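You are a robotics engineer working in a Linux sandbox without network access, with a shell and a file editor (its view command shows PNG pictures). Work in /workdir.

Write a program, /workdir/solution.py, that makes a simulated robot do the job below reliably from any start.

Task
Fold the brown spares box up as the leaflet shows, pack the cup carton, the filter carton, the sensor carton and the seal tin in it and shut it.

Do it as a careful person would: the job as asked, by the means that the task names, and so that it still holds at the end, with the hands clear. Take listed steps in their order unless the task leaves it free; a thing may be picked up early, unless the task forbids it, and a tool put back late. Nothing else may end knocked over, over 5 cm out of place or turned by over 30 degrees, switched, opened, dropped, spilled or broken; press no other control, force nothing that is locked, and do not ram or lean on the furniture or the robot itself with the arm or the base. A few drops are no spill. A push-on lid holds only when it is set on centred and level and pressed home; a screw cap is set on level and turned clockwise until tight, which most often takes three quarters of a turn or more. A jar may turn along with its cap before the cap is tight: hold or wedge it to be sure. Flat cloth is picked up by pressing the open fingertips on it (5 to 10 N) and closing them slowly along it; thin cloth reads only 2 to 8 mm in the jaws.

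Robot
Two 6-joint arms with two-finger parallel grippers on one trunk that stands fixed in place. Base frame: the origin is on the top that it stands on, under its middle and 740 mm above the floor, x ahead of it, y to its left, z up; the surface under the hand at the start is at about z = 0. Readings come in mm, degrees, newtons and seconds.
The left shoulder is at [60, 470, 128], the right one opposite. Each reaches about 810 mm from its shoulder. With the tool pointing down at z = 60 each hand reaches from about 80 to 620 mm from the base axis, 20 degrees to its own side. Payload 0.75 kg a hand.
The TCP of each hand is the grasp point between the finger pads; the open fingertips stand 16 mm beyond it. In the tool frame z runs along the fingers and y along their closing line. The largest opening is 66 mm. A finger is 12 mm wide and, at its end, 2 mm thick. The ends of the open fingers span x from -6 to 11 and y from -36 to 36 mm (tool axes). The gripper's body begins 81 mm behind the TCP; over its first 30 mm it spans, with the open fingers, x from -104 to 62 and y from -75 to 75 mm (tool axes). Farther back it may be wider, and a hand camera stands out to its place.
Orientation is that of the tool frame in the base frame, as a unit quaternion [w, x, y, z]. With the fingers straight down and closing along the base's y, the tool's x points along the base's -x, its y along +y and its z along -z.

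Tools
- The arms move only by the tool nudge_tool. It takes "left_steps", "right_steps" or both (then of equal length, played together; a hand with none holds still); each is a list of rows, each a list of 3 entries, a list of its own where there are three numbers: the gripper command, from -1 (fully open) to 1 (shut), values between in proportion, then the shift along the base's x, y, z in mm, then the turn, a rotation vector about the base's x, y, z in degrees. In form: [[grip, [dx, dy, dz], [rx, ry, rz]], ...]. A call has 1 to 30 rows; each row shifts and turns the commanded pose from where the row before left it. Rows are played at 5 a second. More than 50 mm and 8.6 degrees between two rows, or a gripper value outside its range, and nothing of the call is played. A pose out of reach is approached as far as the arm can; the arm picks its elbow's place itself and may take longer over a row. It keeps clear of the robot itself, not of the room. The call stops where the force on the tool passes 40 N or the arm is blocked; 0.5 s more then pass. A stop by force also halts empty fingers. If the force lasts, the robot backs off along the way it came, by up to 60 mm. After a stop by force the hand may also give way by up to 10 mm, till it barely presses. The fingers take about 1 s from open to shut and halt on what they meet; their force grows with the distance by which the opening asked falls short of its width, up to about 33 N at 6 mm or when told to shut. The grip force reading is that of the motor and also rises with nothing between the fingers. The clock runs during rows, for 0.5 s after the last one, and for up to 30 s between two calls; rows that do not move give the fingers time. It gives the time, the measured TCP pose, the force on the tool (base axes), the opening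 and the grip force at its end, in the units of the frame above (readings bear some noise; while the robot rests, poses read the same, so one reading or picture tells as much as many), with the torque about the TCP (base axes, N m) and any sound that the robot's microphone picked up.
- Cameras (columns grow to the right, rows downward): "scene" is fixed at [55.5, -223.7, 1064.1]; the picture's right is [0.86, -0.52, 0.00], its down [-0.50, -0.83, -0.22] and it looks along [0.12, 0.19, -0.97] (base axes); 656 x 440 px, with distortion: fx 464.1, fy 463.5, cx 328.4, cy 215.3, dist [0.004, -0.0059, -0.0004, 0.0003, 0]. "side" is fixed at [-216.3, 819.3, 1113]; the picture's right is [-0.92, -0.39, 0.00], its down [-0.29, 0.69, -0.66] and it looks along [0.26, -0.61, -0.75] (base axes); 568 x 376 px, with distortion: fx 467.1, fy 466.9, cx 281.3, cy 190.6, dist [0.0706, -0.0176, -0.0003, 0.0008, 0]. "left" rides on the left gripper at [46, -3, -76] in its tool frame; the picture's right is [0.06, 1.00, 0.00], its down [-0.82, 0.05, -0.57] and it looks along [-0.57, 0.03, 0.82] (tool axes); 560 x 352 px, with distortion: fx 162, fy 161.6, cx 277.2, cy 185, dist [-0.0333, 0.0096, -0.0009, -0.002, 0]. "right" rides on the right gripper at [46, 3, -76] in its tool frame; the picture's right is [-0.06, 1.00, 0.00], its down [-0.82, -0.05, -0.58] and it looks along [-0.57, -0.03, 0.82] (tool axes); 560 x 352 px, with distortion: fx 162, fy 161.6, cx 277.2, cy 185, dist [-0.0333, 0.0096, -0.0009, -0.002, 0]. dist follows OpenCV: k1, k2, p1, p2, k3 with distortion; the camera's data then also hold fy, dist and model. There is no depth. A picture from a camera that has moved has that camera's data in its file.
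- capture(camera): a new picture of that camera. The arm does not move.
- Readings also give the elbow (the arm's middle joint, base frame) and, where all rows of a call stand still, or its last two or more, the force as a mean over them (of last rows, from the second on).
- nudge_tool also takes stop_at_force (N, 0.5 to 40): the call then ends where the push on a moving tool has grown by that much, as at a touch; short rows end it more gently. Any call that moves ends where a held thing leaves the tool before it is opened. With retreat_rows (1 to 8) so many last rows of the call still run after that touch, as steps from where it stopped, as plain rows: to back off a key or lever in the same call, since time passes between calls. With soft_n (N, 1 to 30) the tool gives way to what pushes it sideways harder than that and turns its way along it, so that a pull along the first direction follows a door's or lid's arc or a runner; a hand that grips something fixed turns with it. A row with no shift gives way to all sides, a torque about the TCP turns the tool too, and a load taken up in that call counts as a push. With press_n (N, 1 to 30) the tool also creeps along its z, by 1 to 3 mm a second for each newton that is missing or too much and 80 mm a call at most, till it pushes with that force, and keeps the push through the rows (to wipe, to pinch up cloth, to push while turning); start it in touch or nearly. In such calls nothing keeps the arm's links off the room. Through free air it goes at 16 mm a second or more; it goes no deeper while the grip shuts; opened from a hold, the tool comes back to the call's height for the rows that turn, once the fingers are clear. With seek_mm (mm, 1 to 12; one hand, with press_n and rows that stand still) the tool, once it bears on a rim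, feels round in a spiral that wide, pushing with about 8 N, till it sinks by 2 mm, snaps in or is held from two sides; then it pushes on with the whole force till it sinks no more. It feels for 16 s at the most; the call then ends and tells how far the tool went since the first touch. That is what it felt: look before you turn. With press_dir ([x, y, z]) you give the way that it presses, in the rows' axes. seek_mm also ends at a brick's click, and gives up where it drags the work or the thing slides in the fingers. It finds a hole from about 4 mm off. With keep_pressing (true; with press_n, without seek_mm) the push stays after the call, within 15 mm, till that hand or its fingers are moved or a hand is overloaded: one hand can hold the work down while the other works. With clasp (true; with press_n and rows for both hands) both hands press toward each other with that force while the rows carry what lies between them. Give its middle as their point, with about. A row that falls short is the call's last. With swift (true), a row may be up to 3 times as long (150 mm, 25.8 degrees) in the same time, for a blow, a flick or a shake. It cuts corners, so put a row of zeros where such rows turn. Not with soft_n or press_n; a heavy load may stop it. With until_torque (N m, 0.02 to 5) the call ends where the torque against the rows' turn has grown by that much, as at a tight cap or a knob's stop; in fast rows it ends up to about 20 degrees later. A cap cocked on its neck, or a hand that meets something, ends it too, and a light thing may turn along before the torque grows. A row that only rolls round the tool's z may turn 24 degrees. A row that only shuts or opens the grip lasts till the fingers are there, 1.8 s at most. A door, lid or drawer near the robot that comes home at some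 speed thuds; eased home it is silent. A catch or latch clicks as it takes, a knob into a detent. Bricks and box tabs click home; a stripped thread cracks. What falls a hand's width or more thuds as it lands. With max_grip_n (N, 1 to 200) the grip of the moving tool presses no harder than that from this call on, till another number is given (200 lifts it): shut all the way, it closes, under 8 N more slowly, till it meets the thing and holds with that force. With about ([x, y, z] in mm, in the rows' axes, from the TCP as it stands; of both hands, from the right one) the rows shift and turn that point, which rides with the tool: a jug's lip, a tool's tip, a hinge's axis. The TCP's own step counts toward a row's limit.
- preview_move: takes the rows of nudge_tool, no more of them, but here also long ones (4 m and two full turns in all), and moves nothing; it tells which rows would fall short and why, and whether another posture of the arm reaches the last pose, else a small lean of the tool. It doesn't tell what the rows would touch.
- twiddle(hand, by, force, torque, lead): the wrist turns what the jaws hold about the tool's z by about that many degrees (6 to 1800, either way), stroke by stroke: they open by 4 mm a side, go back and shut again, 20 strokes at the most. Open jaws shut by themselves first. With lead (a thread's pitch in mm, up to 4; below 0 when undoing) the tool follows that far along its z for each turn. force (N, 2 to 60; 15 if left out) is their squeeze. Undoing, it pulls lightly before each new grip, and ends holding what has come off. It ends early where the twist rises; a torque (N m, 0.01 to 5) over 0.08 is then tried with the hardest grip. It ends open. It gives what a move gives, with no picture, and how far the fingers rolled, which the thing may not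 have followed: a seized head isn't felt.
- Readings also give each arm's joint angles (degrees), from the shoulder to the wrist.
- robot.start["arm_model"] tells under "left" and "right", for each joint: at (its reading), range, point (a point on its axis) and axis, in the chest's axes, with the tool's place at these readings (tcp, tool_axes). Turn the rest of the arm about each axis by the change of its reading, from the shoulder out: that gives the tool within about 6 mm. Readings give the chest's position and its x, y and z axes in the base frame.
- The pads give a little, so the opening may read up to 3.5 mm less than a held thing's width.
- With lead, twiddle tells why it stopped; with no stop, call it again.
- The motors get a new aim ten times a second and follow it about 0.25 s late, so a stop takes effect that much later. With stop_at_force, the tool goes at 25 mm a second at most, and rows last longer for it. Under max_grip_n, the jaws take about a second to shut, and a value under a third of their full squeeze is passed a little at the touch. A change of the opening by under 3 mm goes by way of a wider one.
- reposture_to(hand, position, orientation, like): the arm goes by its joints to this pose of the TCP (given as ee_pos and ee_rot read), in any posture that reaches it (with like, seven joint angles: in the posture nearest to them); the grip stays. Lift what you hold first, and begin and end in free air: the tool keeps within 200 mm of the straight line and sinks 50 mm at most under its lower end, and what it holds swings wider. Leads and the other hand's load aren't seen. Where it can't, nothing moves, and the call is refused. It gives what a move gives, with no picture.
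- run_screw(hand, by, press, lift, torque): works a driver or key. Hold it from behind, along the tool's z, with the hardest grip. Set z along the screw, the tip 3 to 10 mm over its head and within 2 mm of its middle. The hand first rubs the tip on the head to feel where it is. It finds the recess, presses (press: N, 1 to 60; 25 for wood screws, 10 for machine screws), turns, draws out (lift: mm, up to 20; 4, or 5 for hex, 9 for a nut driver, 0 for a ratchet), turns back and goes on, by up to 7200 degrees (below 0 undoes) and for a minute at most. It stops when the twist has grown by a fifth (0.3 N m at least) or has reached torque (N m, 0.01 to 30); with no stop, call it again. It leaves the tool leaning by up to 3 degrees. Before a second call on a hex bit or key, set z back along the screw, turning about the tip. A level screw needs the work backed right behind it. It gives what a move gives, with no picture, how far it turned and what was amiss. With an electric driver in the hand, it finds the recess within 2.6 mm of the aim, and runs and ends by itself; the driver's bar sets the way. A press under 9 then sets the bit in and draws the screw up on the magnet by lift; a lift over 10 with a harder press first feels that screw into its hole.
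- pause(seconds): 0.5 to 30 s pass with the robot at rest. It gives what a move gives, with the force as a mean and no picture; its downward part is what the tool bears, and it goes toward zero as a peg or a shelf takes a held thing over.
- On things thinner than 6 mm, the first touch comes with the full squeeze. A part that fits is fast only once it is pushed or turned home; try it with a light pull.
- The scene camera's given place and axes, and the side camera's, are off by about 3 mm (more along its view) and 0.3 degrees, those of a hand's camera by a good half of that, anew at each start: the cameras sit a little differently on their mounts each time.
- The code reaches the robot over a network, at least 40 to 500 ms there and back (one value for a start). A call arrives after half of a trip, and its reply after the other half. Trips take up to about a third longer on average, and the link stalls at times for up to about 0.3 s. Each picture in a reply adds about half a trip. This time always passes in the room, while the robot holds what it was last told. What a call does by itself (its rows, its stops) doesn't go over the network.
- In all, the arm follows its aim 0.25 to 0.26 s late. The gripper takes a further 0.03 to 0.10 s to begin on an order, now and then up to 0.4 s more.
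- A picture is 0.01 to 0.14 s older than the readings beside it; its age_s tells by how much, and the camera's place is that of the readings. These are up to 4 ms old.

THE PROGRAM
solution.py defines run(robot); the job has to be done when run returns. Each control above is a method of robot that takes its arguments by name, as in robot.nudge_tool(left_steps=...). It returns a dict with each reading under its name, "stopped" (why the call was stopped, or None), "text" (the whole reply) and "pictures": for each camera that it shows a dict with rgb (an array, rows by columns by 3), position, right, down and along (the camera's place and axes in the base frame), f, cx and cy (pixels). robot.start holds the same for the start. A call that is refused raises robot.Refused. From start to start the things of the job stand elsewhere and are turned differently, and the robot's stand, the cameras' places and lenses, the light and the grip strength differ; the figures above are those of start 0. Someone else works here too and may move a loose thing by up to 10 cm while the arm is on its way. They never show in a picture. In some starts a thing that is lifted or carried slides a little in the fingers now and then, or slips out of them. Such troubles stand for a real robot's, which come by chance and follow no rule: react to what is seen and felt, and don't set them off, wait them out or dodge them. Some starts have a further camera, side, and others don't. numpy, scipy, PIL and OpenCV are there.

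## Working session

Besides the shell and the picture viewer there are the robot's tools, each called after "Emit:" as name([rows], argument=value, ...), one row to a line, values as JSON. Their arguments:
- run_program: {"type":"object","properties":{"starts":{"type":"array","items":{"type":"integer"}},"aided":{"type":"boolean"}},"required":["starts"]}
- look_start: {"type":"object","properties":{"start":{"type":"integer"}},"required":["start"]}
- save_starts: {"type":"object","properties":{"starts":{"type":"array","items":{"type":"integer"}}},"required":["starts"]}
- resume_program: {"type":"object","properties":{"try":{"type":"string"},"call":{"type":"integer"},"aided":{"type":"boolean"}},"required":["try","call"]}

Start 0 reads:
time_s: 0.0
left_ee_pos: [290.2, -4.4, 205.8]
left_ee_rot: [-0.003, 0.001, 1.0, 0.007]
left_contact_force: [0.4, -1.7, -0.1]
left_torque: [0.05, 0.05, -0.01]
left_grip_width: 65.8
left_grasp_force: 0.1
left_joint angles: [64.1, 42.3, 0.0, 29.2, 0.0, 109.4, 64.0]
left_elbow: [167.2, 251.1, 310.0]
right_ee_pos: [283.1, -394.8, 322.2]
right_ee_rot: [-0.003, 0.0, 1.0, -0.002]
right_contact_force: [0.2, -0.2, -0.6]
right_torque: [0.02, 0.02, 0.0]
right_grip_width: 66.1
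right_grasp_force: 0.1
right_joint angles: [18.7, -20.5, 0.0, 92.6, -0.1, 108.2, 18.6]
right_elbow: [16.2, -485.1, 433.1]
chest position: [-0.0, -0.0, 127.9]
chest axes: [[1.0, 0.0004, 0.0], [-0.0004, 1.0, 0.0], [0.0, 0.0, 1.0]]
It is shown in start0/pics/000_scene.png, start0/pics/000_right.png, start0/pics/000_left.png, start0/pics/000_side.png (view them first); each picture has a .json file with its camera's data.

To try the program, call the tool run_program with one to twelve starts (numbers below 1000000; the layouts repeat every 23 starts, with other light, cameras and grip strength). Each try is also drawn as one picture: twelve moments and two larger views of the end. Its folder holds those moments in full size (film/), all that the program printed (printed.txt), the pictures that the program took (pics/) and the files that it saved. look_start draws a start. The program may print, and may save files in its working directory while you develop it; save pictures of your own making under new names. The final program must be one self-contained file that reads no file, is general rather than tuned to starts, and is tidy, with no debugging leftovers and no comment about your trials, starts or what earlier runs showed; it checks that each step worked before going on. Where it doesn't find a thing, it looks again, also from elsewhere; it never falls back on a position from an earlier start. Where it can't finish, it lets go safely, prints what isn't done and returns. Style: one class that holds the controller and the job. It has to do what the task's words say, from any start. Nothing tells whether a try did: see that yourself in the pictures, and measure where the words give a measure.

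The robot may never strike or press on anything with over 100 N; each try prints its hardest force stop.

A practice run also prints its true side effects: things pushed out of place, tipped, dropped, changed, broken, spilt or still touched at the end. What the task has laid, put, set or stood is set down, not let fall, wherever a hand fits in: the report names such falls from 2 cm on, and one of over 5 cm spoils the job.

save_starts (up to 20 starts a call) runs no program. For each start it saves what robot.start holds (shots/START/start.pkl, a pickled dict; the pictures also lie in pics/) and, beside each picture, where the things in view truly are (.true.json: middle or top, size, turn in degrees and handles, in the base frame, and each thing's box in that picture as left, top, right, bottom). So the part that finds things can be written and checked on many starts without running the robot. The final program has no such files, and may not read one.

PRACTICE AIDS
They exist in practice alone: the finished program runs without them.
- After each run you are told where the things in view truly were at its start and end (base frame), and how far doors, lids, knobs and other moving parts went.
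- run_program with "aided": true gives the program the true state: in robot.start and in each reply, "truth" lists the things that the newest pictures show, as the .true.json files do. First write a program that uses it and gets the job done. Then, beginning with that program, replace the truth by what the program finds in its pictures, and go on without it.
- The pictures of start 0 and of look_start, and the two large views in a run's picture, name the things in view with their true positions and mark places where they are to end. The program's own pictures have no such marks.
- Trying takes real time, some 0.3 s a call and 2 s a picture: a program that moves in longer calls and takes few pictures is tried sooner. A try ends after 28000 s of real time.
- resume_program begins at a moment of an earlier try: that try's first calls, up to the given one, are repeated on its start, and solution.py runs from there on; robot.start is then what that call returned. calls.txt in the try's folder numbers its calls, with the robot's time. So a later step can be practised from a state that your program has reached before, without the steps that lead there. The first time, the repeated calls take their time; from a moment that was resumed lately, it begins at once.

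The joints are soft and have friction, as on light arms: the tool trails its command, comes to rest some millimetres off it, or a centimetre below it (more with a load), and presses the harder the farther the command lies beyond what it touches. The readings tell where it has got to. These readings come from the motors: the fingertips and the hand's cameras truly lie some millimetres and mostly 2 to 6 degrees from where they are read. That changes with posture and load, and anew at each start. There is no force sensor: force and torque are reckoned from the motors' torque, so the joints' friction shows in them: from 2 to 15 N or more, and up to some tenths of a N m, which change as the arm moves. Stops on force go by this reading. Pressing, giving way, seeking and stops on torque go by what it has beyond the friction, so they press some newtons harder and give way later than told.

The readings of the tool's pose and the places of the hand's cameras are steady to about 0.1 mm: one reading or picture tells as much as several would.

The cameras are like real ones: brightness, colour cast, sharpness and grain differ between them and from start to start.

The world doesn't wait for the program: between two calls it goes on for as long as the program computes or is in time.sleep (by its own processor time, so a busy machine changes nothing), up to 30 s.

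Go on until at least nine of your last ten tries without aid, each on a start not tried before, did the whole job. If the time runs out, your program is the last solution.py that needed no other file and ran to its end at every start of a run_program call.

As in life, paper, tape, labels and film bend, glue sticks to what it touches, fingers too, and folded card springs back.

```bash
cd /workdir; ls -laR . | head -50; for f in start0/pics/*.json; do echo $f; cat $f; echo; done; nproc; free -g; python3 -V
```

```text
.:
total 16
drwxr-xr-x  4 agent agent 4096 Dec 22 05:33 .
drwxr-xr-x 22 root  root  4096 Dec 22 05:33 ..
drwxr-xr-x  2 agent agent 4096 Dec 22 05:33 pics
drwxr-xr-x  3 agent agent 4096 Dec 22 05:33 start0

./pics:
total 8
drwxr-xr-x 2 agent agent 4096 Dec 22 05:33 .
drwxr-xr-x 4 agent agent 4096 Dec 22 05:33 ..

./start0:
total 12
drwxr-xr-x 3 agent agent 4096 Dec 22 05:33 .
drwxr-xr-x 4 agent agent 4096 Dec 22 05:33 ..
drwxr-xr-x 2 agent agent 4096 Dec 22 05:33 pics

./start0/pics:
total 1176
drwxr-xr-x 2 agent agent   4096 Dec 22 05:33 .
drwxr-xr-x 3 agent agent   4096 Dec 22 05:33 ..
-rw-r--r-- 1 agent agent    273 Jan  1  1970 000_left.json
-rw-r--r-- 1 agent agent 248751 Jan  1  1970 000_left.png
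-rw-r--r-- 1 agent agent    276 Jan  1  1970 000_right.json
-rw-r--r-- 1 agent agent 234642 Jan  1  1970 000_right.png
-rw-r--r-- 1 agent agent    273 Jan  1  1970 000_scene.json
-rw-r--r-- 1 agent agent 394073 Jan  1  1970 000_scene.png
-rw-r--r-- 1 agent agent    276 Jan  1  1970 000_side.json
-rw-r--r-- 1 agent agent 293686 Jan  1  1970 000_side.png
start0/pics/000_left.json
{"position": [243.8, -8.7, 282.3], "right": [-0.0593, 0.9981, 0.0145], "down": [0.8199, 0.0404, 0.5711], "along": [0.5694, 0.0458, -0.8208], "f": 162.0, "cx": 277.2, "cy": 185.0, "fy": 161.6, "dist": [-0.0333, 0.0096, -0.0009, -0.002, 0], "model": "radial", "age_s": 0.013}
start0/pics/000_right.json
{"position": [238.3, -391.7, 398.7], "right": [0.0582, 0.9984, -0.0022], "down": [0.8195, -0.0465, 0.5712], "along": [0.5701, -0.0349, -0.8208], "f": 162.0, "cx": 277.2, "cy": 185.0, "fy": 161.6, "dist": [-0.0333, 0.0096, -0.0009, -0.002, 0], "model": "radial", "age_s": 0.04}
start0/pics/000_scene.json
{"position": [55.5, -223.7, 1064.1], "right": [0.8559, -0.5171, 0.0], "down": [-0.5041, -0.8344, -0.223], "along": [0.1153, 0.1908, -0.9748], "f": 464.1, "cx": 328.4, "cy": 215.3, "fy": 463.5, "dist": [0.004, -0.0059, -0.0004, 0.0003, 0], "model": "radial", "age_s": 0.081}
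start0/pics/000_side.json
{"position": [-216.3, 819.3, 1113.0], "right": [-0.9189, -0.3946, 0.0], "down": [-0.2947, 0.6863, -0.6649], "along": [0.2624, -0.6109, -0.7469], "f": 467.1, "cx": 281.3, "cy": 190.6, "fy": 466.9, "dist": [0.0706, -0.0176, -0.0003, 0.0008, 0], "model": "radial", "age_s": 0.08}
2
               total        used        free      shared  buff/cache   available
Mem:               3           0           3           0           0           3
Swap:              0           0           0
Python 3.13.15
```

View /workdir/start0/pics/000_scene.png

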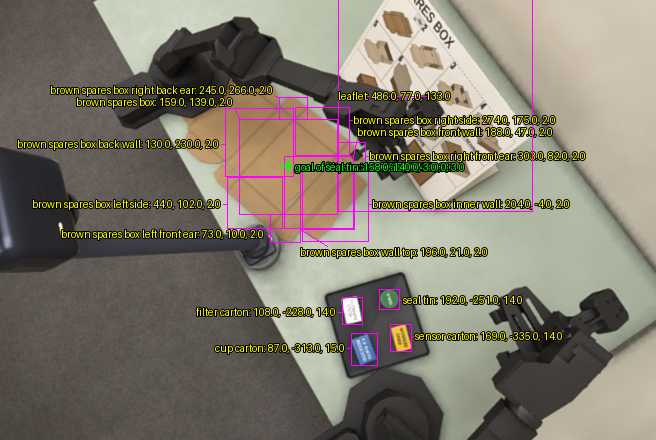

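View /workdir/start0/pics/000_right.png

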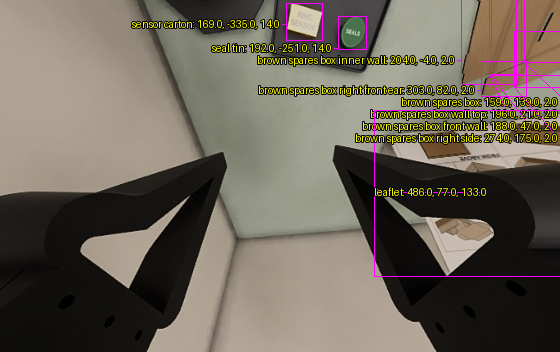

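View /workdir/start0/pics/000_left.png

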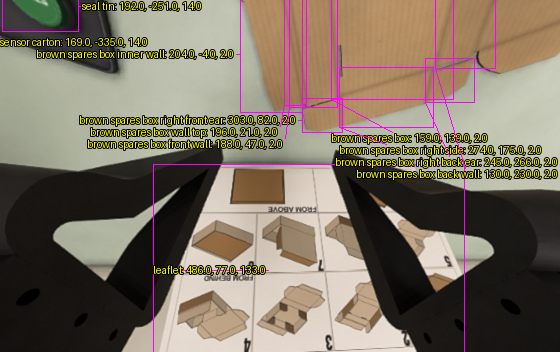

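View /workdir/start0/pics/000_side.png

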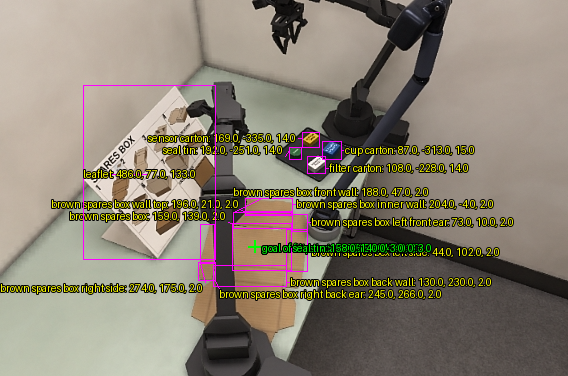

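Emit:
save_starts(starts=[0,1,2,3,4,5,6,7,8,9,10,11])

```text
shots/0: start.pkl, pics/000_scene.true.json, pics/000_right.true.json, pics/000_left.true.json, pics/000_side.true.json
shots/1: start.pkl, pics/000_scene.true.json, pics/000_right.true.json, pics/000_left.true.json, pics/000_side.true.json
shots/2: start.pkl, pics/000_scene.true.json, pics/000_right.true.json, pics/000_left.true.json, pics/000_side.true.json
shots/3: start.pkl, pics/000_scene.true.json, pics/000_right.true.json, pics/000_left.true.json, pics/000_side.true.json
shots/4: start.pkl, pics/000_scene.true.json, pics/000_right.true.json, pics/000_left.true.json, pics/000_side.true.json
shots/5: start.pkl, pics/000_scene.true.json, pics/000_right.true.json, pics/000_left.true.json, pics/000_side.true.json
shots/6: start.pkl, pics/000_scene.true.json, pics/000_right.true.json, pics/000_left.true.json, pics/000_side.true.json
shots/7: start.pkl, pics/000_scene.true.json, pics/000_right.true.json, pics/000_left.true.json, pics/000_side.true.json
shots/8: start.pkl, pics/000_scene.true.json, pics/000_right.true.json, pics/000_left.true.json, pics/000_side.true.json
shots/9: start.pkl, pics/000_scene.true.json, pics/000_right.true.json, pics/000_left.true.json, pics/000_side.true.json
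shots/10: start.pkl, pics/000_scene.true.json, pics/000_right.true.json, pics/000_left.true.json, pics/000_side.true.json
shots/11: start.pkl, pics/000_scene.true.json, pics/000_right.true.json, pics/000_left.true.json, pics/000_side.true.json
```

Emit:
save_starts(starts=[12,13,14,15,16,17,18,19,20,21,22])

```text
shots/12: start.pkl, pics/000_scene.true.json, pics/000_right.true.json, pics/000_left.true.json, pics/000_side.true.json
shots/13: start.pkl, pics/000_scene.true.json, pics/000_right.true.json, pics/000_left.true.json, pics/000_side.true.json
shots/14: start.pkl, pics/000_scene.true.json, pics/000_right.true.json, pics/000_left.true.json, pics/000_side.true.json
shots/15: start.pkl, pics/000_scene.true.json, pics/000_right.true.json, pics/000_left.true.json, pics/000_side.true.json
shots/16: start.pkl, pics/000_scene.true.json, pics/000_right.true.json, pics/000_left.true.json, pics/000_side.true.json
shots/17: start.pkl, pics/000_scene.true.json, pics/000_right.true.json, pics/000_left.true.json, pics/000_side.true.json
shots/18: start.pkl, pics/000_scene.true.json, pics/000_right.true.json, pics/000_left.true.json, pics/000_side.true.json
shots/19: start.pkl, pics/000_scene.true.json, pics/000_right.true.json, pics/000_left.true.json, pics/000_side.true.json
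shots/20: start.pkl, pics/000_scene.true.json, pics/000_right.true.json, pics/000_left.true.json, pics/000_side.true.json
shots/21: start.pkl, pics/000_scene.true.json, pics/000_right.true.json, pics/000_left.true.json, pics/000_side.true.json
shots/22: start.pkl, pics/000_scene.true.json, pics/000_right.true.json, pics/000_left.true.json, pics/000_side.true.json
```

```bash
cd /workdir; ls -R shots/0; cat shots/0/pics/000_scene.true.json; python3 -c "
import pickle
s=pickle.load(open('shots/0/start.pkl','rb'))
for k,v in s.items():
    if k=='pictures':
        for c,p in v.items(): print(c,{a:(b if a!='rgb' else b.shape) for a,b in p.items()})
    else: print(k,':',v)
"
```

```text
shots/0:
pics
start.pkl

shots/0/pics:
000_left.json
000_left.png
000_left.true.json
000_right.json
000_right.png
000_right.true.json
000_scene.json
000_scene.png
000_scene.true.json
000_side.json
000_side.png
000_side.true.json
{"time_s": 0.0, "things": [{"name": "brown spares box", "centre": [159.0, 139.0, 2.0], "size": [193.0, 143.0, 3.0], "yaw": 18.0, "tilt": 0, "foot_top_z": [0.0, 3.0], "box": [239, 119, 337, 214]}, {"name": "cup carton", "centre": [87.0, -313.0, 15.0], "size": [56.0, 38.0, 22.0], "yaw": 79.0, "tilt": 0, "foot_top_z": [4.0, 26.0], "box": [351, 333, 377, 365]}, {"name": "brown spares box inside", "top": [158.0, 140.0, 3.0], "size": [166.0, 106.0], "yaw": 18.0}, {"name": "filter carton", "centre": [108.0, -228.0, 14.0], "size": [54.0, 34.0, 20.0], "yaw": 70.0, "tilt": 0, "foot_top_z": [4.0, 24.0], "box": [342, 297, 362, 324]}, {"name": "sensor carton", "centre": [169.0, -335.0, 14.0], "size": [52.0, 32.0, 20.0], "yaw": 72.0, "tilt": 0, "foot_top_z": [4.0, 24.0], "box": [390, 324, 411, 351]}, {"name": "seal tin", "centre": [192.0, -251.0, 14.0], "size": [42.0, 42.0, 19.0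], "yaw": 75.0, "tilt": 0, "foot_top_z": [4.0, 23.0], "box": [379, 289, 399, 309]}, {"name": "brown spares box right front ear", "centre": [303.0, 82.0, 2.0], "handles": [[306.0, 59.0, 2.0]], "moves": "turns", "axis": [-0.95, -0.3, 0.0], "pivot": [295.0, 110.0, 2.0], "now": -0.0, "shut_open": [90.0, 0.0], "box": [337, 142, 365, 170]}, {"name": "brown spares box inner wall", "centre": [204.0, -4.0, 2.0], "handles": [[209.0, -19.0, 2.0]], "moves": "turns", "axis": [-0.95, -0.3, 0.0], "pivot": [197.0, 18.0, 2.0], "now": 0.0, "shut_open": [90.0, 0.0], "box": [302, 171, 368, 241]}, {"name": "brown spares box wall top", "centre": [196.0, 21.0, 2.0], "moves": "turns", "axis": [-0.95, -0.3, 0.0], "pivot": [195.0, 25.0, 2.0], "now": -0.0, "shut_open": [90.0, 0.0], "box": [300, 169, 354, 229]}, {"name": "brown spares box front wall", "centre": [188.0, 47.0, 2.0], "moves": "turns", "axis": [-0.95, -0.3, 0.0], "pivot": [181.0, 71.0, 2.0], "now": -0.0, "shut_open": [90.0, 0.0], "box": [284, 156, 353, 228]}, {"name": "leaflet", "centre": [486.0, 77.0, 133.0], "size": [420.0, 193.0, 265.0], "yaw": -90.0, "tilt": 0, "foot_top_z": [0.0, 265.0], "box": [338, -11, 532, 211]}, {"name": "brown spares box right side", "centre": [274.0, 175.0, 2.0], "moves": "turns", "axis": [0.3, -0.95, 0.0], "pivot": [251.0, 168.0, 2.0], "now": 0.0, "shut_open": [90.0, 0.0], "box": [295, 107, 349, 155]}, {"name": "brown spares box left front ear", "centre": [73.0, 10.0, 2.0], "handles": [[90.0, -9.0, 2.0]], "moves": "turns", "axis": [-0.95, -0.3, 0.0], "pivot": [64.0, 37.0, 2.0], "now": -0.0, "shut_open": [90.0, 0.0], "box": [270, 214, 300, 242]}, {"name": "brown spares box left side", "centre": [44.0, 102.0, 2.0], "moves": "turns", "axis": [-0.3, 0.95, 0.0], "pivot": [67.0, 110.0, 2.0], "now": 0.0, "shut_open":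 [90.0, 0.0], "box": [227, 177, 282, 228]}, {"name": "brown spares box right back ear", "centre": [245.0, 266.0, 2.0], "handles": [[235.0, 284.0, 2.0]], "moves": "turns", "axis": [0.95, 0.3, 0.0], "pivot": [254.0, 240.0, 2.0], "now": 0.0, "shut_open": [90.0, 0.0], "box": [279, 97, 307, 119]}, {"name": "brown spares box back wall", "centre": [130.0, 230.0, 2.0], "moves": "turns", "axis": [0.95, 0.3, 0.0], "pivot": [137.0, 207.0, 2.0], "now": -0.0, "shut_open": [90.0, 0.0], "box": [225, 108, 293, 176]}]}stopped : None
text : time_s: 0.0
left_ee_pos: [290.2, -4.4, 205.8]
left_ee_rot: [-0.003, 0.001, 1.0, 0.007]
left_contact_force: [0.4, -1.7, -0.1]
left_torque: [0.05, 0.05, -0.01]
left_grip_width: 65.8
left_grasp_force: 0.1
left_joint angles: [64.1, 42.3, 0.0, 29.2, 0.0, 109.4, 64.0]
left_elbow: [167.2, 251.1, 310.0]
right_ee_pos: [283.1, -394.8, 322.2]
right_ee_rot: [-0.003, 0.0, 1.0, -0.002]
right_contact_force: [0.2, -0.2, -0.6]
right_torque: [0.02, 0.02, 0.0]
right_grip_width: 66.1
right_grasp_force: 0.1
right_joint angles: [18.7, -20.5, 0.0, 92.6, -0.1, 108.2, 18.6]
right_elbow: [16.2, -485.1, 433.1]
chest position: [-0.0, -0.0, 127.9]
chest axes: [[1.0, 0.0004, 0.0], [-0.0004, 1.0, 0.0], [0.0, 0.0, 1.0]]
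time_s : 0.0
left_ee_pos : [290.2, -4.4, 205.8]
left_ee_rot : [-0.003, 0.001, 1.0, 0.007]
left_contact_force : [0.4, -1.7, -0.1]
left_torque : [0.05, 0.05, -0.01]
left_grip_width : 65.8
left_grasp_force : 0.1
left_joint angles : [64.1, 42.3, 0.0, 29.2, 0.0, 109.4, 64.0]
left_elbow : [167.2, 251.1, 310.0]
right_ee_pos : [283.1, -394.8, 322.2]
right_ee_rot : [-0.003, 0.0, 1.0, -0.002]
right_contact_force : [0.2, -0.2, -0.6]
right_torque : [0.02, 0.02, 0.0]
right_grip_width : 66.1
right_grasp_force : 0.1
right_joint angles : [18.7, -20.5, 0.0, 92.6, -0.1, 108.2, 18.6]
right_elbow : [16.2, -485.1, 433.1]
chest position : [-0.0, -0.0, 127.9]
chest axes : [[1.0, 0.0004, 0.0], [-0.0004, 1.0, 0.0], [0.0, 0.0, 1.0]]
scene {'position': array([  55.5, -223.7, 1064.1]), 'right': array([ 0.8559, -0.5171,  0.    ]), 'down': array([-0.5041, -0.8344, -0.223 ]), 'along': array([ 0.1153,  0.1908, -0.9748]), 'f': 464.1, 'cx': 328.4, 'cy': 215.3, 'fy': 463.5, 'dist': array([ 0.004 , -0.0059, -0.0004,  0.0003,  0.    ]), 'model': 'radial', 'age_s': 0.081, 'rgb': (440, 656, 3)}
right {'position': array([ 238.3, -391.7,  398.7]), 'right': array([ 0.0582,  0.9984, -0.0022]), 'down': array([ 0.8195, -0.0465,  0.5712]), 'along': array([ 0.5701, -0.0349, -0.8208]), 'f': 162.0, 'cx': 277.2, 'cy': 185.0, 'fy': 161.6, 'dist': array([-0.0333,  0.0096, -0.0009, -0.002 ,  0.    ]), 'model': 'radial', 'age_s': 0.04, 'rgb': (352, 560, 3)}
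left {'position': array([243.8,  -8.7, 282.3]), 'right': array([-0.0593,  0.9981,  0.0145]), 'down': array([0.8199, 0.0404, 0.5711]), 'along': array([ 0.5694,  0.0458, -0.8208]), 'f': 162.0, 'cx': 277.2, 'cy': 185.0, 'fy': 161.6, 'dist': array([-0.0333,  0.0096, -0.0009, -0.002 ,  0.    ]), 'model': 'radial', 'age_s': 0.013, 'rgb': (352, 560, 3)}
side {'position': array([-216.3,  819.3, 1113. ]), 'right': array([-0.9189, -0.3946,  0.    ]), 'down': array([-0.2947,  0.6863, -0.6649]), 'along': array([ 0.2624, -0.6109, -0.7469]), 'f': 467.1, 'cx': 281.3, 'cy': 190.6, 'fy': 466.9, 'dist': array([ 0.0706, -0.0176, -0.0003,  0.0008,  0.    ]), 'model': 'radial', 'age_s': 0.08, 'rgb': (376, 568, 3)}
arm_model : {'left': {'at': [64.15, 42.28, 0.0, 29.16, 0.0, 109.4, 64.01], 'range': [[-175.0, 175.0], [-104.0, 70.0], [0.0, 0.0], [2.0, 178.0], [-175.0, 175.0], [-105.0, 126.0], [-175.0, 175.0]], 'point': [[60.0, 470.0, -48.0], [60.0, 470.0, 0.0], [60.0, 470.0, 0.0], [167.2, 248.7, 181.9], [249.9, 78.1, 245.6], [291.2, -7.2, 277.4], [290.6, -5.8, 172.7]], 'axis': [[0.0, 0.0, -1.0], [0.8999, 0.4361, 0.0], [0.0, 0.0, 0.0], [0.8999, 0.4361, 0.0], [-0.4134, 0.8531, -0.3183], [0.8999, 0.4361, 0.0001], [0.0063, -0.0131, 0.9999]], 'slides': [False, False, False, False, False, False, False], 'tcp': [290.1, -4.6, 77.7], 'tool_axes': [[-1.0, 0.0015, 0.0055], [0.0015, 0.9999, 0.0131], [-0.0055, 0.0131, -0.9999]]}, 'right': {'at': [18.68, -20.46, 0.0, 92.59, -0.06, 108.23, 18.59], 'range': [[-175.0, 175.0], [-104.0, 70.0], [0.0, 0.0], [2.0, 178.0], [-175.0, 175.0], [-105.0, 126.0], [-175.0, 175.0]], 'point': [[60.0, -470.0, -48.0], [60.0, -470.0, 0.0], [60.0, -470.0, 0.0], [13.5, -485.7, 301.9], [193.9, -424.7, 363.3], [284.0, -394.3, 393.9], [283.4, -394.6, 289.2]], 'axis': [[0.0, 0.0, 1.0],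 [-0.3203, 0.9473, 0.0], [0.0, 0.0, 0.0], [-0.3203, 0.9473, 0.0], [0.9017, 0.3048, 0.3067], [-0.3199, 0.9474, -0.0011], [-0.0058, -0.0031, -1.0]], 'slides': [False, False, False, False, False, False, False], 'tcp': [283.0, -394.9, 194.2], 'tool_axes': [[-1.0, -0.0004, 0.005], [-0.0004, 1.0, -0.0031], [-0.005, -0.0031, -1.0]]}}
```

```bash
cd /workdir; mkdir -p tmp; cat > tools.py <<'EOF'
import pickle, json, numpy as np, cv2
from PIL import Image
def load(s): return pickle.load(open(f'/workdir/shots/{s}/start.pkl','rb'))
def truth(s):
    d={}
    import glob
    for f in glob.glob(f'/workdir/shots/{s}/pics/*.true.json'):
        for t in json.load(open(f))['things']: d[t['name']]=t
    return d
def grid(ims,cols,path,scale=1):
    h=max(i.shape[0] for i in ims); w=max(i.shape[1] for i in ims)
    rows=(len(ims)+cols-1)//cols
    o=np.zeros((rows*h,cols*w,3),np.uint8)
    for k,i in enumerate(ims): o[k//cols*h:k//cols*h+i.shape[0],k%cols*w:k%cols*w+i.shape[1]]=i
    if scale!=1: o=cv2.resize(o,None,fx=scale,fy=scale,interpolation=cv2.INTER_CUBIC if scale>1 else cv2.INTER_AREA)
    Image.fromarray(o).save(path)
EOF
python3 -c "
from tools import *
grid([load(s)['pictures']['scene']['rgb'] for s in range(12)],3,'tmp/a.png',0.9)
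grid([load(s)['pictures']['scene']['rgb'] for s in range(12,23)],3,'tmp/b.png',0.9)
for s in range(23):
    t=truth(s); st=load(s)
    print(s,list(st['pictures']),st['left_ee_pos'],st['right_ee_pos'],st['pictures']['scene']['position'])
    for n in ['brown spares box','leaflet','cup carton','filter carton','sensor carton','seal tin']:
        if n in t: print('   ',n,t[n]['centre'],t[n]['size'],t[n]['yaw'])
    print('   other',[n for n in t if not n.startswith('brown') and n not in ['leaflet','cup carton','filter carton','sensor carton','seal tin']])
" > tmp/starts.txt; head -60 tmp/starts.txt
```

```text
0 ['scene', 'right', 'left', 'side'] [290.2, -4.4, 205.8] [283.1, -394.8, 322.2] [  55.5 -223.7 1064.1]
    brown spares box [159.0, 139.0, 2.0] [193.0, 143.0, 3.0] 18.0
    leaflet [486.0, 77.0, 133.0] [420.0, 193.0, 265.0] -90.0
    cup carton [87.0, -313.0, 15.0] [56.0, 38.0, 22.0] 79.0
    filter carton [108.0, -228.0, 14.0] [54.0, 34.0, 20.0] 70.0
    sensor carton [169.0, -335.0, 14.0] [52.0, 32.0, 20.0] 72.0
    seal tin [192.0, -251.0, 14.0] [42.0, 42.0, 19.0] 75.0
   other []
1 ['scene', 'right', 'left', 'side'] [396.7, 469.2, 276.0] [329.7, -382.8, 281.2] [  63.3  -54.1 1146.3]
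    brown spares box [163.0, 87.0, 2.0] [193.0, 143.0, 3.0] 0.0
    leaflet [471.0, 79.0, 133.0] [420.0, 193.0, 265.0] -73.0
    cup carton [127.0, -287.0, 15.0] [56.0, 38.0, 22.0] -174.0
    filter carton [40.0, -291.0, 14.0] [54.0, 34.0, 20.0] 177.0
    sensor carton [124.0, -202.0, 14.0] [52.0, 32.0, 20.0] 179.0
    seal tin [37.0, -204.0, 14.0] [42.0, 42.0, 19.0] -178.0
   other ['spares tray']
2 ['scene', 'right', 'left', 'side'] [331.4, 342.7, 310.1] [396.1, -470.0, 204.5] [ 529.4 -388.4 1357.7]
    brown spares box [179.0, -135.0, 2.0] [193.0, 143.0, 3.0] -145.0
    cup carton [260.0, 365.0, 15.0] [56.0, 38.0, 22.0] -74.0
    filter carton [280.0, 280.0, 14.0] [54.0, 34.0, 20.0] -83.0
    sensor carton [177.0, 347.0, 14.0] [52.0, 32.0, 20.0] -81.0
    seal tin [194.0, 261.0, 14.0] [42.0, 42.0, 19.0] -78.0
   other ['spares tray']
3 ['scene', 'right', 'left', 'side'] [395.4, 471.0, 204.7] [372.7, -469.4, 299.4] [ -70.5   12.2 1160.2]
    brown spares box [184.0, 133.0, 2.0] [193.0, 143.0, 3.0] 27.0
    leaflet [486.0, 111.0, 133.0] [420.0, 193.0, 265.0] -78.0
    cup carton [120.0, -290.0, 15.0] [56.0, 38.0, 22.0] 148.0
    filter carton [49.0, -239.0, 14.0] [54.0, 34.0, 20.0] 139.0
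    sensor carton [170.0, -221.0, 14.0] [52.0, 32.0, 20.0] 141.0
    seal tin [101.0, -169.0, 14.0] [42.0, 42.0, 19.0] 144.0
   other []
4 ['scene', 'right', 'left', 'side'] [290.1, -12.0, 204.9] [319.3, -357.6, 283.4] [-307.6  198.8 1352.5]
    brown spares box [179.0, 67.0, 2.0] [193.0, 143.0, 3.0] 37.0
    leaflet [468.0, 33.0, 133.0] [420.0, 193.0, 265.0] -91.0
    cup carton [271.0, -327.0, 15.0] [56.0, 38.0, 22.0] -83.0
    filter carton [277.0, -414.0, 14.0] [54.0, 34.0, 20.0] -92.0
    sensor carton [186.0, -332.0, 14.0] [52.0, 32.0, 20.0] -90.0
    seal tin [190.0, -419.0, 14.0] [42.0, 42.0, 19.0] -87.0
   other ['spares tray']
5 ['scene', 'right', 'left', 'side'] [374.1, 454.2, 273.5] [396.0, -470.6, 204.4] [ 436.1  -54.6 1097.6]
    brown spares box [174.0, -128.0, 2.0] [193.0, 143.0, 3.0] 160.0
    cup carton [253.0, 334.0, 15.0] [56.0, 38.0, 22.0] -86.0
    filter carton [254.0, 247.0, 14.0] [54.0, 34.0, 20.0] -95.0
    sensor carton [168.0, 334.0, 14.0] [52.0, 32.0, 20.0] -93.0
    seal tin [167.0, 247.0, 14.0] [42.0, 42.0, 19.0] -90.0
   other ['spares tray']
6 ['scene', 'right', 'left', 'side'] [395.8, 469.7, 204.9] [273.1, -317.7, 326.7] [-100.5 -208.5 1077.3]
    brown spares box [151.0, 105.0, 2.0] [193.0, 143.0, 3.0] 0.0
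    leaflet [473.0, 155.0, 133.0] [420.0, 193.0, 265.0] -84.0
    cup carton [161.0, -297.0, 15.0] [56.0, 38.0, 22.0] -155.0
    filter carton [80.0, -329.0, 14.0] [54.0, 34.0, 20.0] -164.0
    sensor carton [130.0, -218.0, 14.0] [52.0, 32.0, 20.0] -162.0
    seal tin [48.0, -248.0, 14.0] [42.0, 42.0, 19.0] -159.0
   other ['spares tray']
7 ['scene', 'right', 'left', 'side'] [312.8, 486.3, 260.9] [290.2, 0.3, 206.1] [ 405.3  276.7 1102.2]
    brown spares box [187.0, -119.0, 2.0] [193.0, 143.0, 3.0] -151.0
    cup carton [55.0, 317.0, 15.0] [56.0, 38.0, 22.0] -24.0
    filter carton [133.0, 277.0, 14.0] [54.0, 34.0, 20.0] -33.0
    sensor carton [15.0, 242.0, 14.0] [52.0, 32.0, 20.0] -31.0
    seal tin [91.0, 200.0, 14.0] [42.0, 42.0, 19.0] -28.0
```

View /workdir/tmp/a.png

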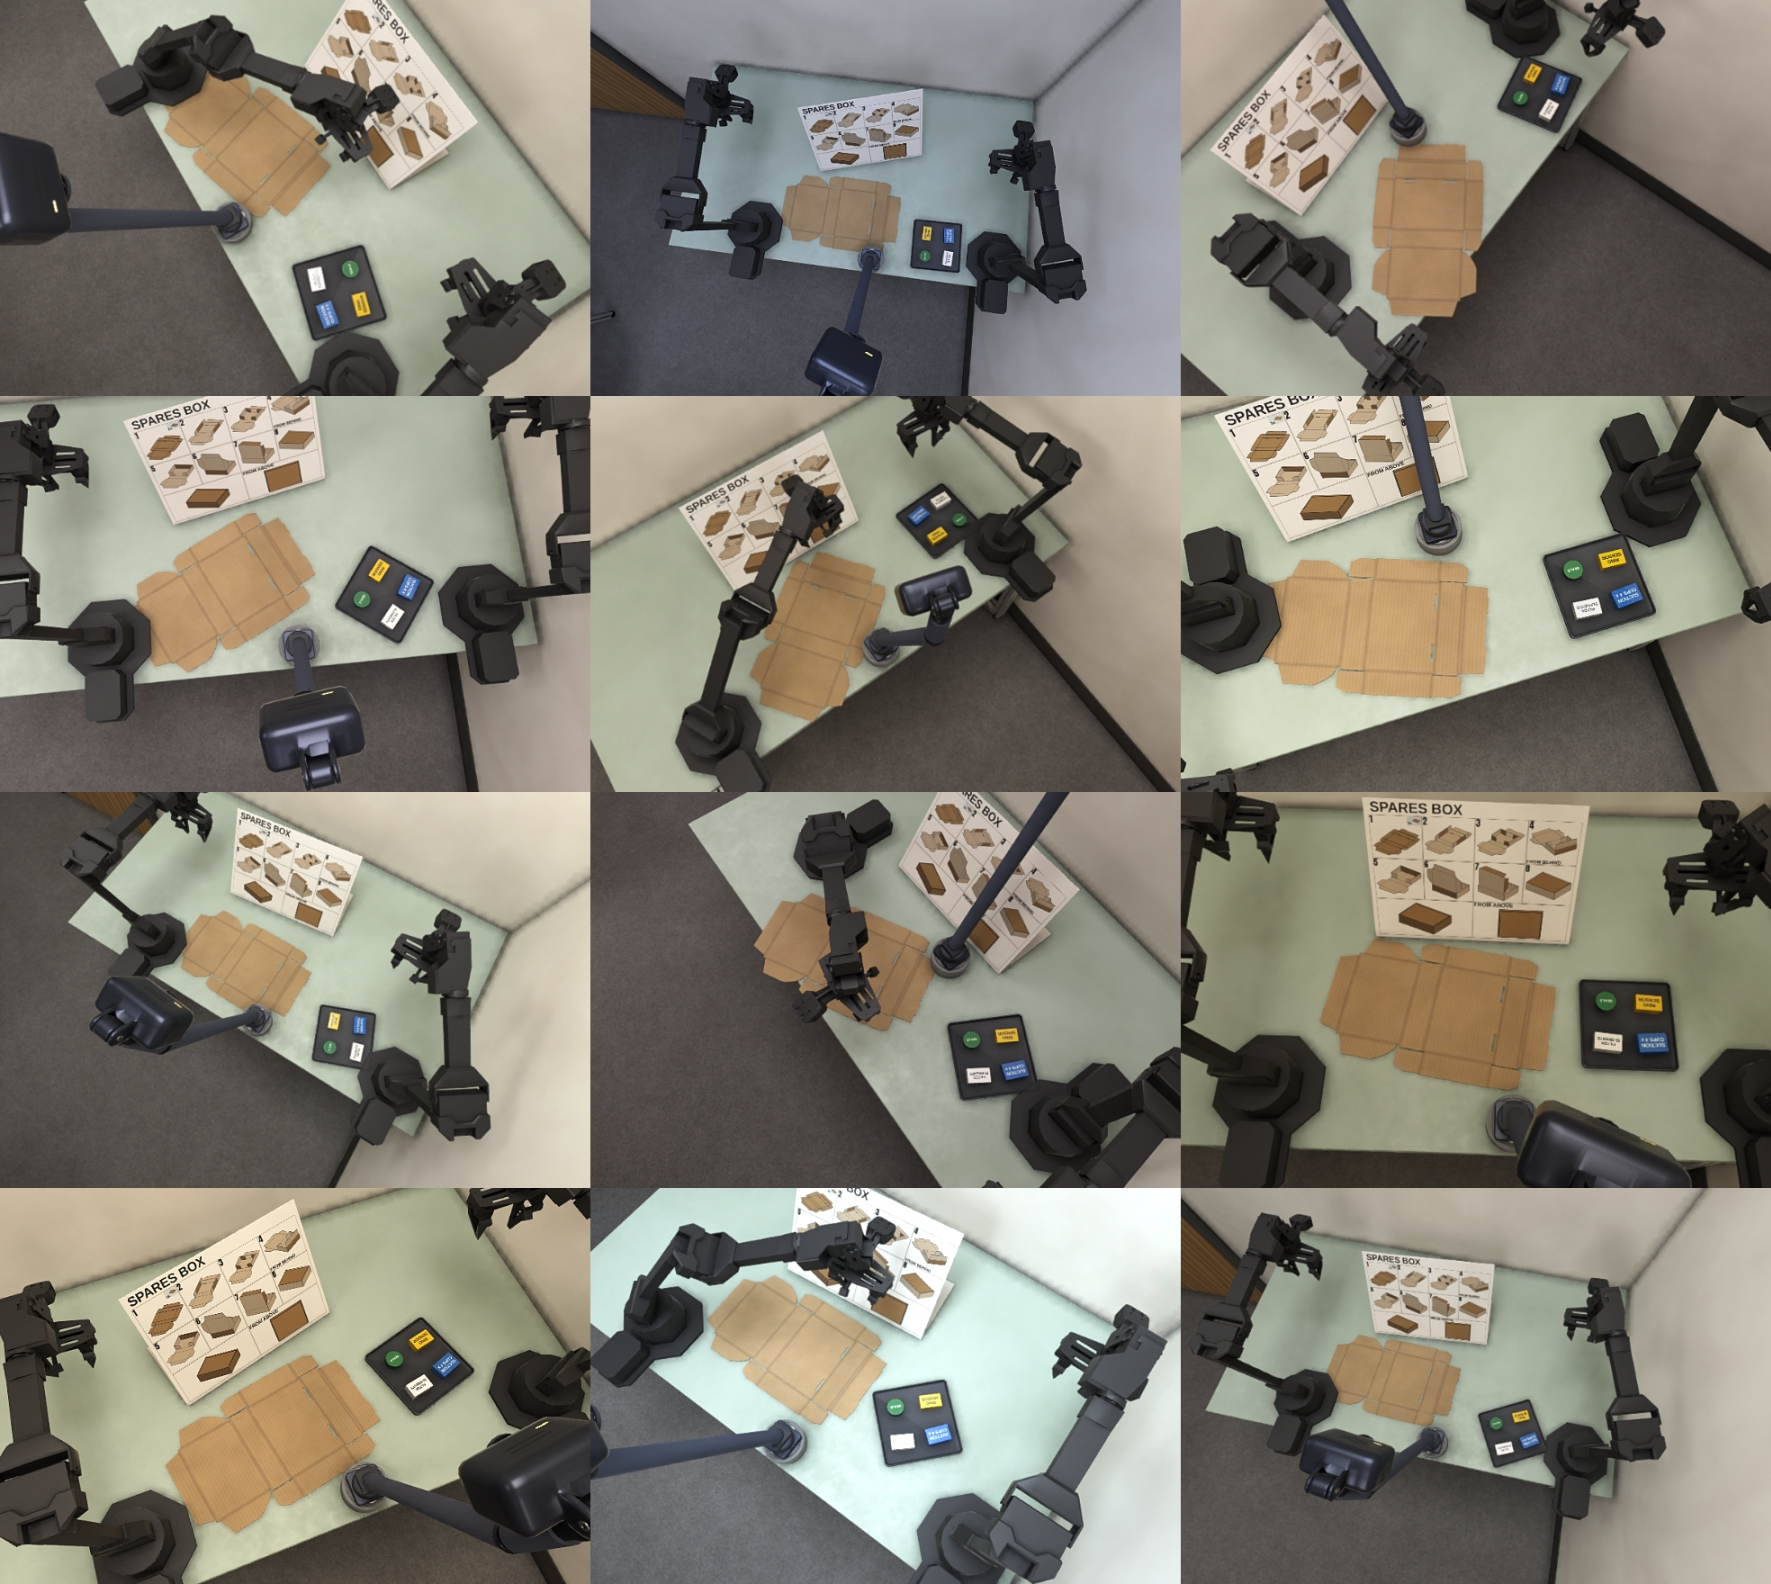

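```bash
cd /workdir; python3 -c "
from tools import *
for s in range(23):
    t=truth(s); st=load(s)
    b=t['brown spares box']; l=t.get('leaflet'); tr=t.get('spares tray'); c=np.mean([t[n]['centre'] for n in ['cup carton','filter carton','sensor carton','seal tin']],0)
    print(s,len(st['pictures']),'box',b['centre'][:2],b['yaw'],b['size'],'leaf',l and (l['centre'][:2],l['yaw']),'items',c.round()[:2],t['cup carton']['yaw'], 'chest',st['chest position'])
print(truth(1)['spares tray'])
t=truth(1)
for n in t:
    if n.startswith('brown'): print(t[n])
"
```

```text
0 4 box [159.0, 139.0] 18.0 [193.0, 143.0, 3.0] leaf ([486.0, 77.0], -90.0) items [ 139. -282.] 79.0 chest [-0.0, -0.0, 127.9]
1 4 box [163.0, 87.0] 0.0 [193.0, 143.0, 3.0] leaf ([471.0, 79.0], -73.0) items [  82. -246.] -174.0 chest [0.0, 0.0, 128.1]
2 4 box [179.0, -135.0] -145.0 [193.0, 143.0, 3.0] leaf None items [228. 313.] -74.0 chest [0.1, -0.0, 128.0]
3 4 box [184.0, 133.0] 27.0 [193.0, 143.0, 3.0] leaf ([486.0, 111.0], -78.0) items [ 110. -230.] 148.0 chest [0.2, -0.1, 127.8]
4 4 box [179.0, 67.0] 37.0 [193.0, 143.0, 3.0] leaf ([468.0, 33.0], -91.0) items [ 231. -373.] -83.0 chest [-0.0, -0.1, 128.2]
5 4 box [174.0, -128.0] 160.0 [193.0, 143.0, 3.0] leaf None items [210. 290.] -86.0 chest [-0.0, 0.1, 128.0]
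6 4 box [151.0, 105.0] 0.0 [193.0, 143.0, 3.0] leaf ([473.0, 155.0], -84.0) items [ 105. -273.] -155.0 chest [-0.1, 0.1, 127.9]
7 4 box [187.0, -119.0] -151.0 [193.0, 143.0, 3.0] leaf None items [ 74. 259.] -24.0 chest [-0.0, 0.0, 128.0]
8 4 box [224.0, 93.0] -9.0 [193.0, 143.0, 3.0] leaf None items [ 208. -232.] 93.0 chest [0.1, -0.1, 128.2]
9 4 box [186.0, 85.0] 11.0 [193.0, 143.0, 3.0] leaf ([470.0, 126.0], -74.0) items [ 224. -246.] 110.0 chest [-0.1, 0.0, 128.1]
10 4 box [216.0, 93.0] 1.0 [193.0, 143.0, 3.0] leaf ([492.0, 107.0], -85.0) items [ 225. -226.] 140.0 chest [0.1, -0.0, 127.9]
11 4 box [196.0, 145.0] -2.0 [193.0, 143.0, 3.0] leaf ([469.0, 114.0], -85.0) items [  88. -252.] 122.0 chest [-0.1, -0.0, 127.9]
12 4 box [201.0, 98.0] -9.0 [193.0, 143.0, 3.0] leaf ([477.0, 147.0], -98.0) items [ 216. -291.] 114.0 chest [-0.1, 0.0, 128.0]
13 4 box [168.0, 62.0] 8.0 [193.0, 143.0, 3.0] leaf ([483.0, 123.0], -105.0) items [ 207. -232.] 87.0 chest [0.0, 0.1, 128.1]
14 4 box [185.0, 80.0] -10.0 [193.0, 143.0, 3.0] leaf ([491.0, 154.0], -75.0) items [ 134. -215.] -166.0 chest [-0.1, 0.0, 128.1]
15 4 box [172.0, -143.0] 146.0 [193.0, 143.0, 3.0] leaf None items [219. 227.] -168.0 chest [0.1, -0.1, 128.1]
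16 4 box [210.0, 67.0] 4.0 [193.0, 143.0, 3.0] leaf ([492.0, 79.0], -90.0) items [ 214. -261.] 29.0 chest [-0.1, -0.0, 128.0]
17 4 box [198.0, 61.0] -3.0 [193.0, 143.0, 3.0] leaf ([464.0, 181.0], -82.0) items [ 227. -254.] 80.0 chest [0.0, -0.2, 128.1]
18 4 box [179.0, 113.0] 17.0 [193.0, 143.0, 3.0] leaf ([476.0, 113.0], -99.0) items [ 209. -245.] -168.0 chest [0.1, 0.0, 127.9]
19 4 box [146.0, -144.0] -165.0 [193.0, 143.0, 3.0] leaf None items [133. 252.] -42.0 chest [-0.0, -0.0, 128.1]
20 4 box [135.0, 146.0] -3.0 [193.0, 143.0, 3.0] leaf ([494.0, 149.0], -99.0) items [ 215. -242.] -176.0 chest [0.1, -0.0, 128.0]
21 4 box [205.0, 77.0] -1.0 [193.0, 143.0, 3.0] leaf ([488.0, 150.0], -77.0) items [ 213. -231.] -143.0 chest [-0.0, 0.1, 127.9]
22 4 box [174.0, 99.0] -21.0 [193.0, 143.0, 3.0] leaf ([490.0, 124.0], -85.0) items [ 195. -220.] 27.0 chest [-0.1, 0.0, 128.0]
{'name': 'spares tray', 'centre': [82.0, -246.0, 6.0], 'size': [190.0, 190.0, 12.0], 'yaw': -178.0, 'tilt': 0, 'foot_top_z': [0.0, 12.0]}
{'name': 'brown spares box', 'centre': [163.0, 87.0, 2.0], 'size': [193.0, 143.0, 3.0], 'yaw': 0.0, 'tilt': 0, 'foot_top_z': [0.0, 3.0]}
{'name': 'brown spares box inside', 'top': [163.0, 88.0, 3.0], 'size': [166.0, 106.0], 'yaw': 0.0}
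{'name': 'brown spares box right lid wing', 'centre': [273.0, 276.0, 2.0], 'handles': [[287.0, 287.0, 2.0]], 'moves': 'turns', 'axis': [0.0, -1.0, 0.0], 'pivot': [255.0, 273.0, 2.0], 'now': 0.0, 'shut_open': [90.0, 0.0], 'box': [108, -3, 186, 27]}
{'name': 'brown spares box lid flap', 'centre': [163.0, 359.0, 2.0], 'handles': [[163.0, 371.0, 2.0]], 'moves': 'turns', 'axis': [1.0, 0.0, 0.0], 'pivot': [163.0, 339.0, 2.0], 'now': 0.0, 'shut_open': [90.0, 0.0]}
{'name': 'brown spares box lid', 'centre': [163.0, 273.0, 2.0], 'moves': 'turns', 'axis': [1.0, 0.0, 0.0], 'pivot': [163.0, 206.0, 2.0], 'now': 0.0, 'shut_open': [90.0, 0.0]}
{'name': 'brown spares box right back ear', 'centre': [284.0, 182.0, 2.0], 'handles': [[279.0, 202.0, 2.0]], 'moves': 'turns', 'axis': [1.0, 0.0, 0.0], 'pivot': [284.0, 155.0, 2.0], 'now': 0.0, 'shut_open': [90.0, 0.0], 'box': [59, -7, 113, 29]}
```

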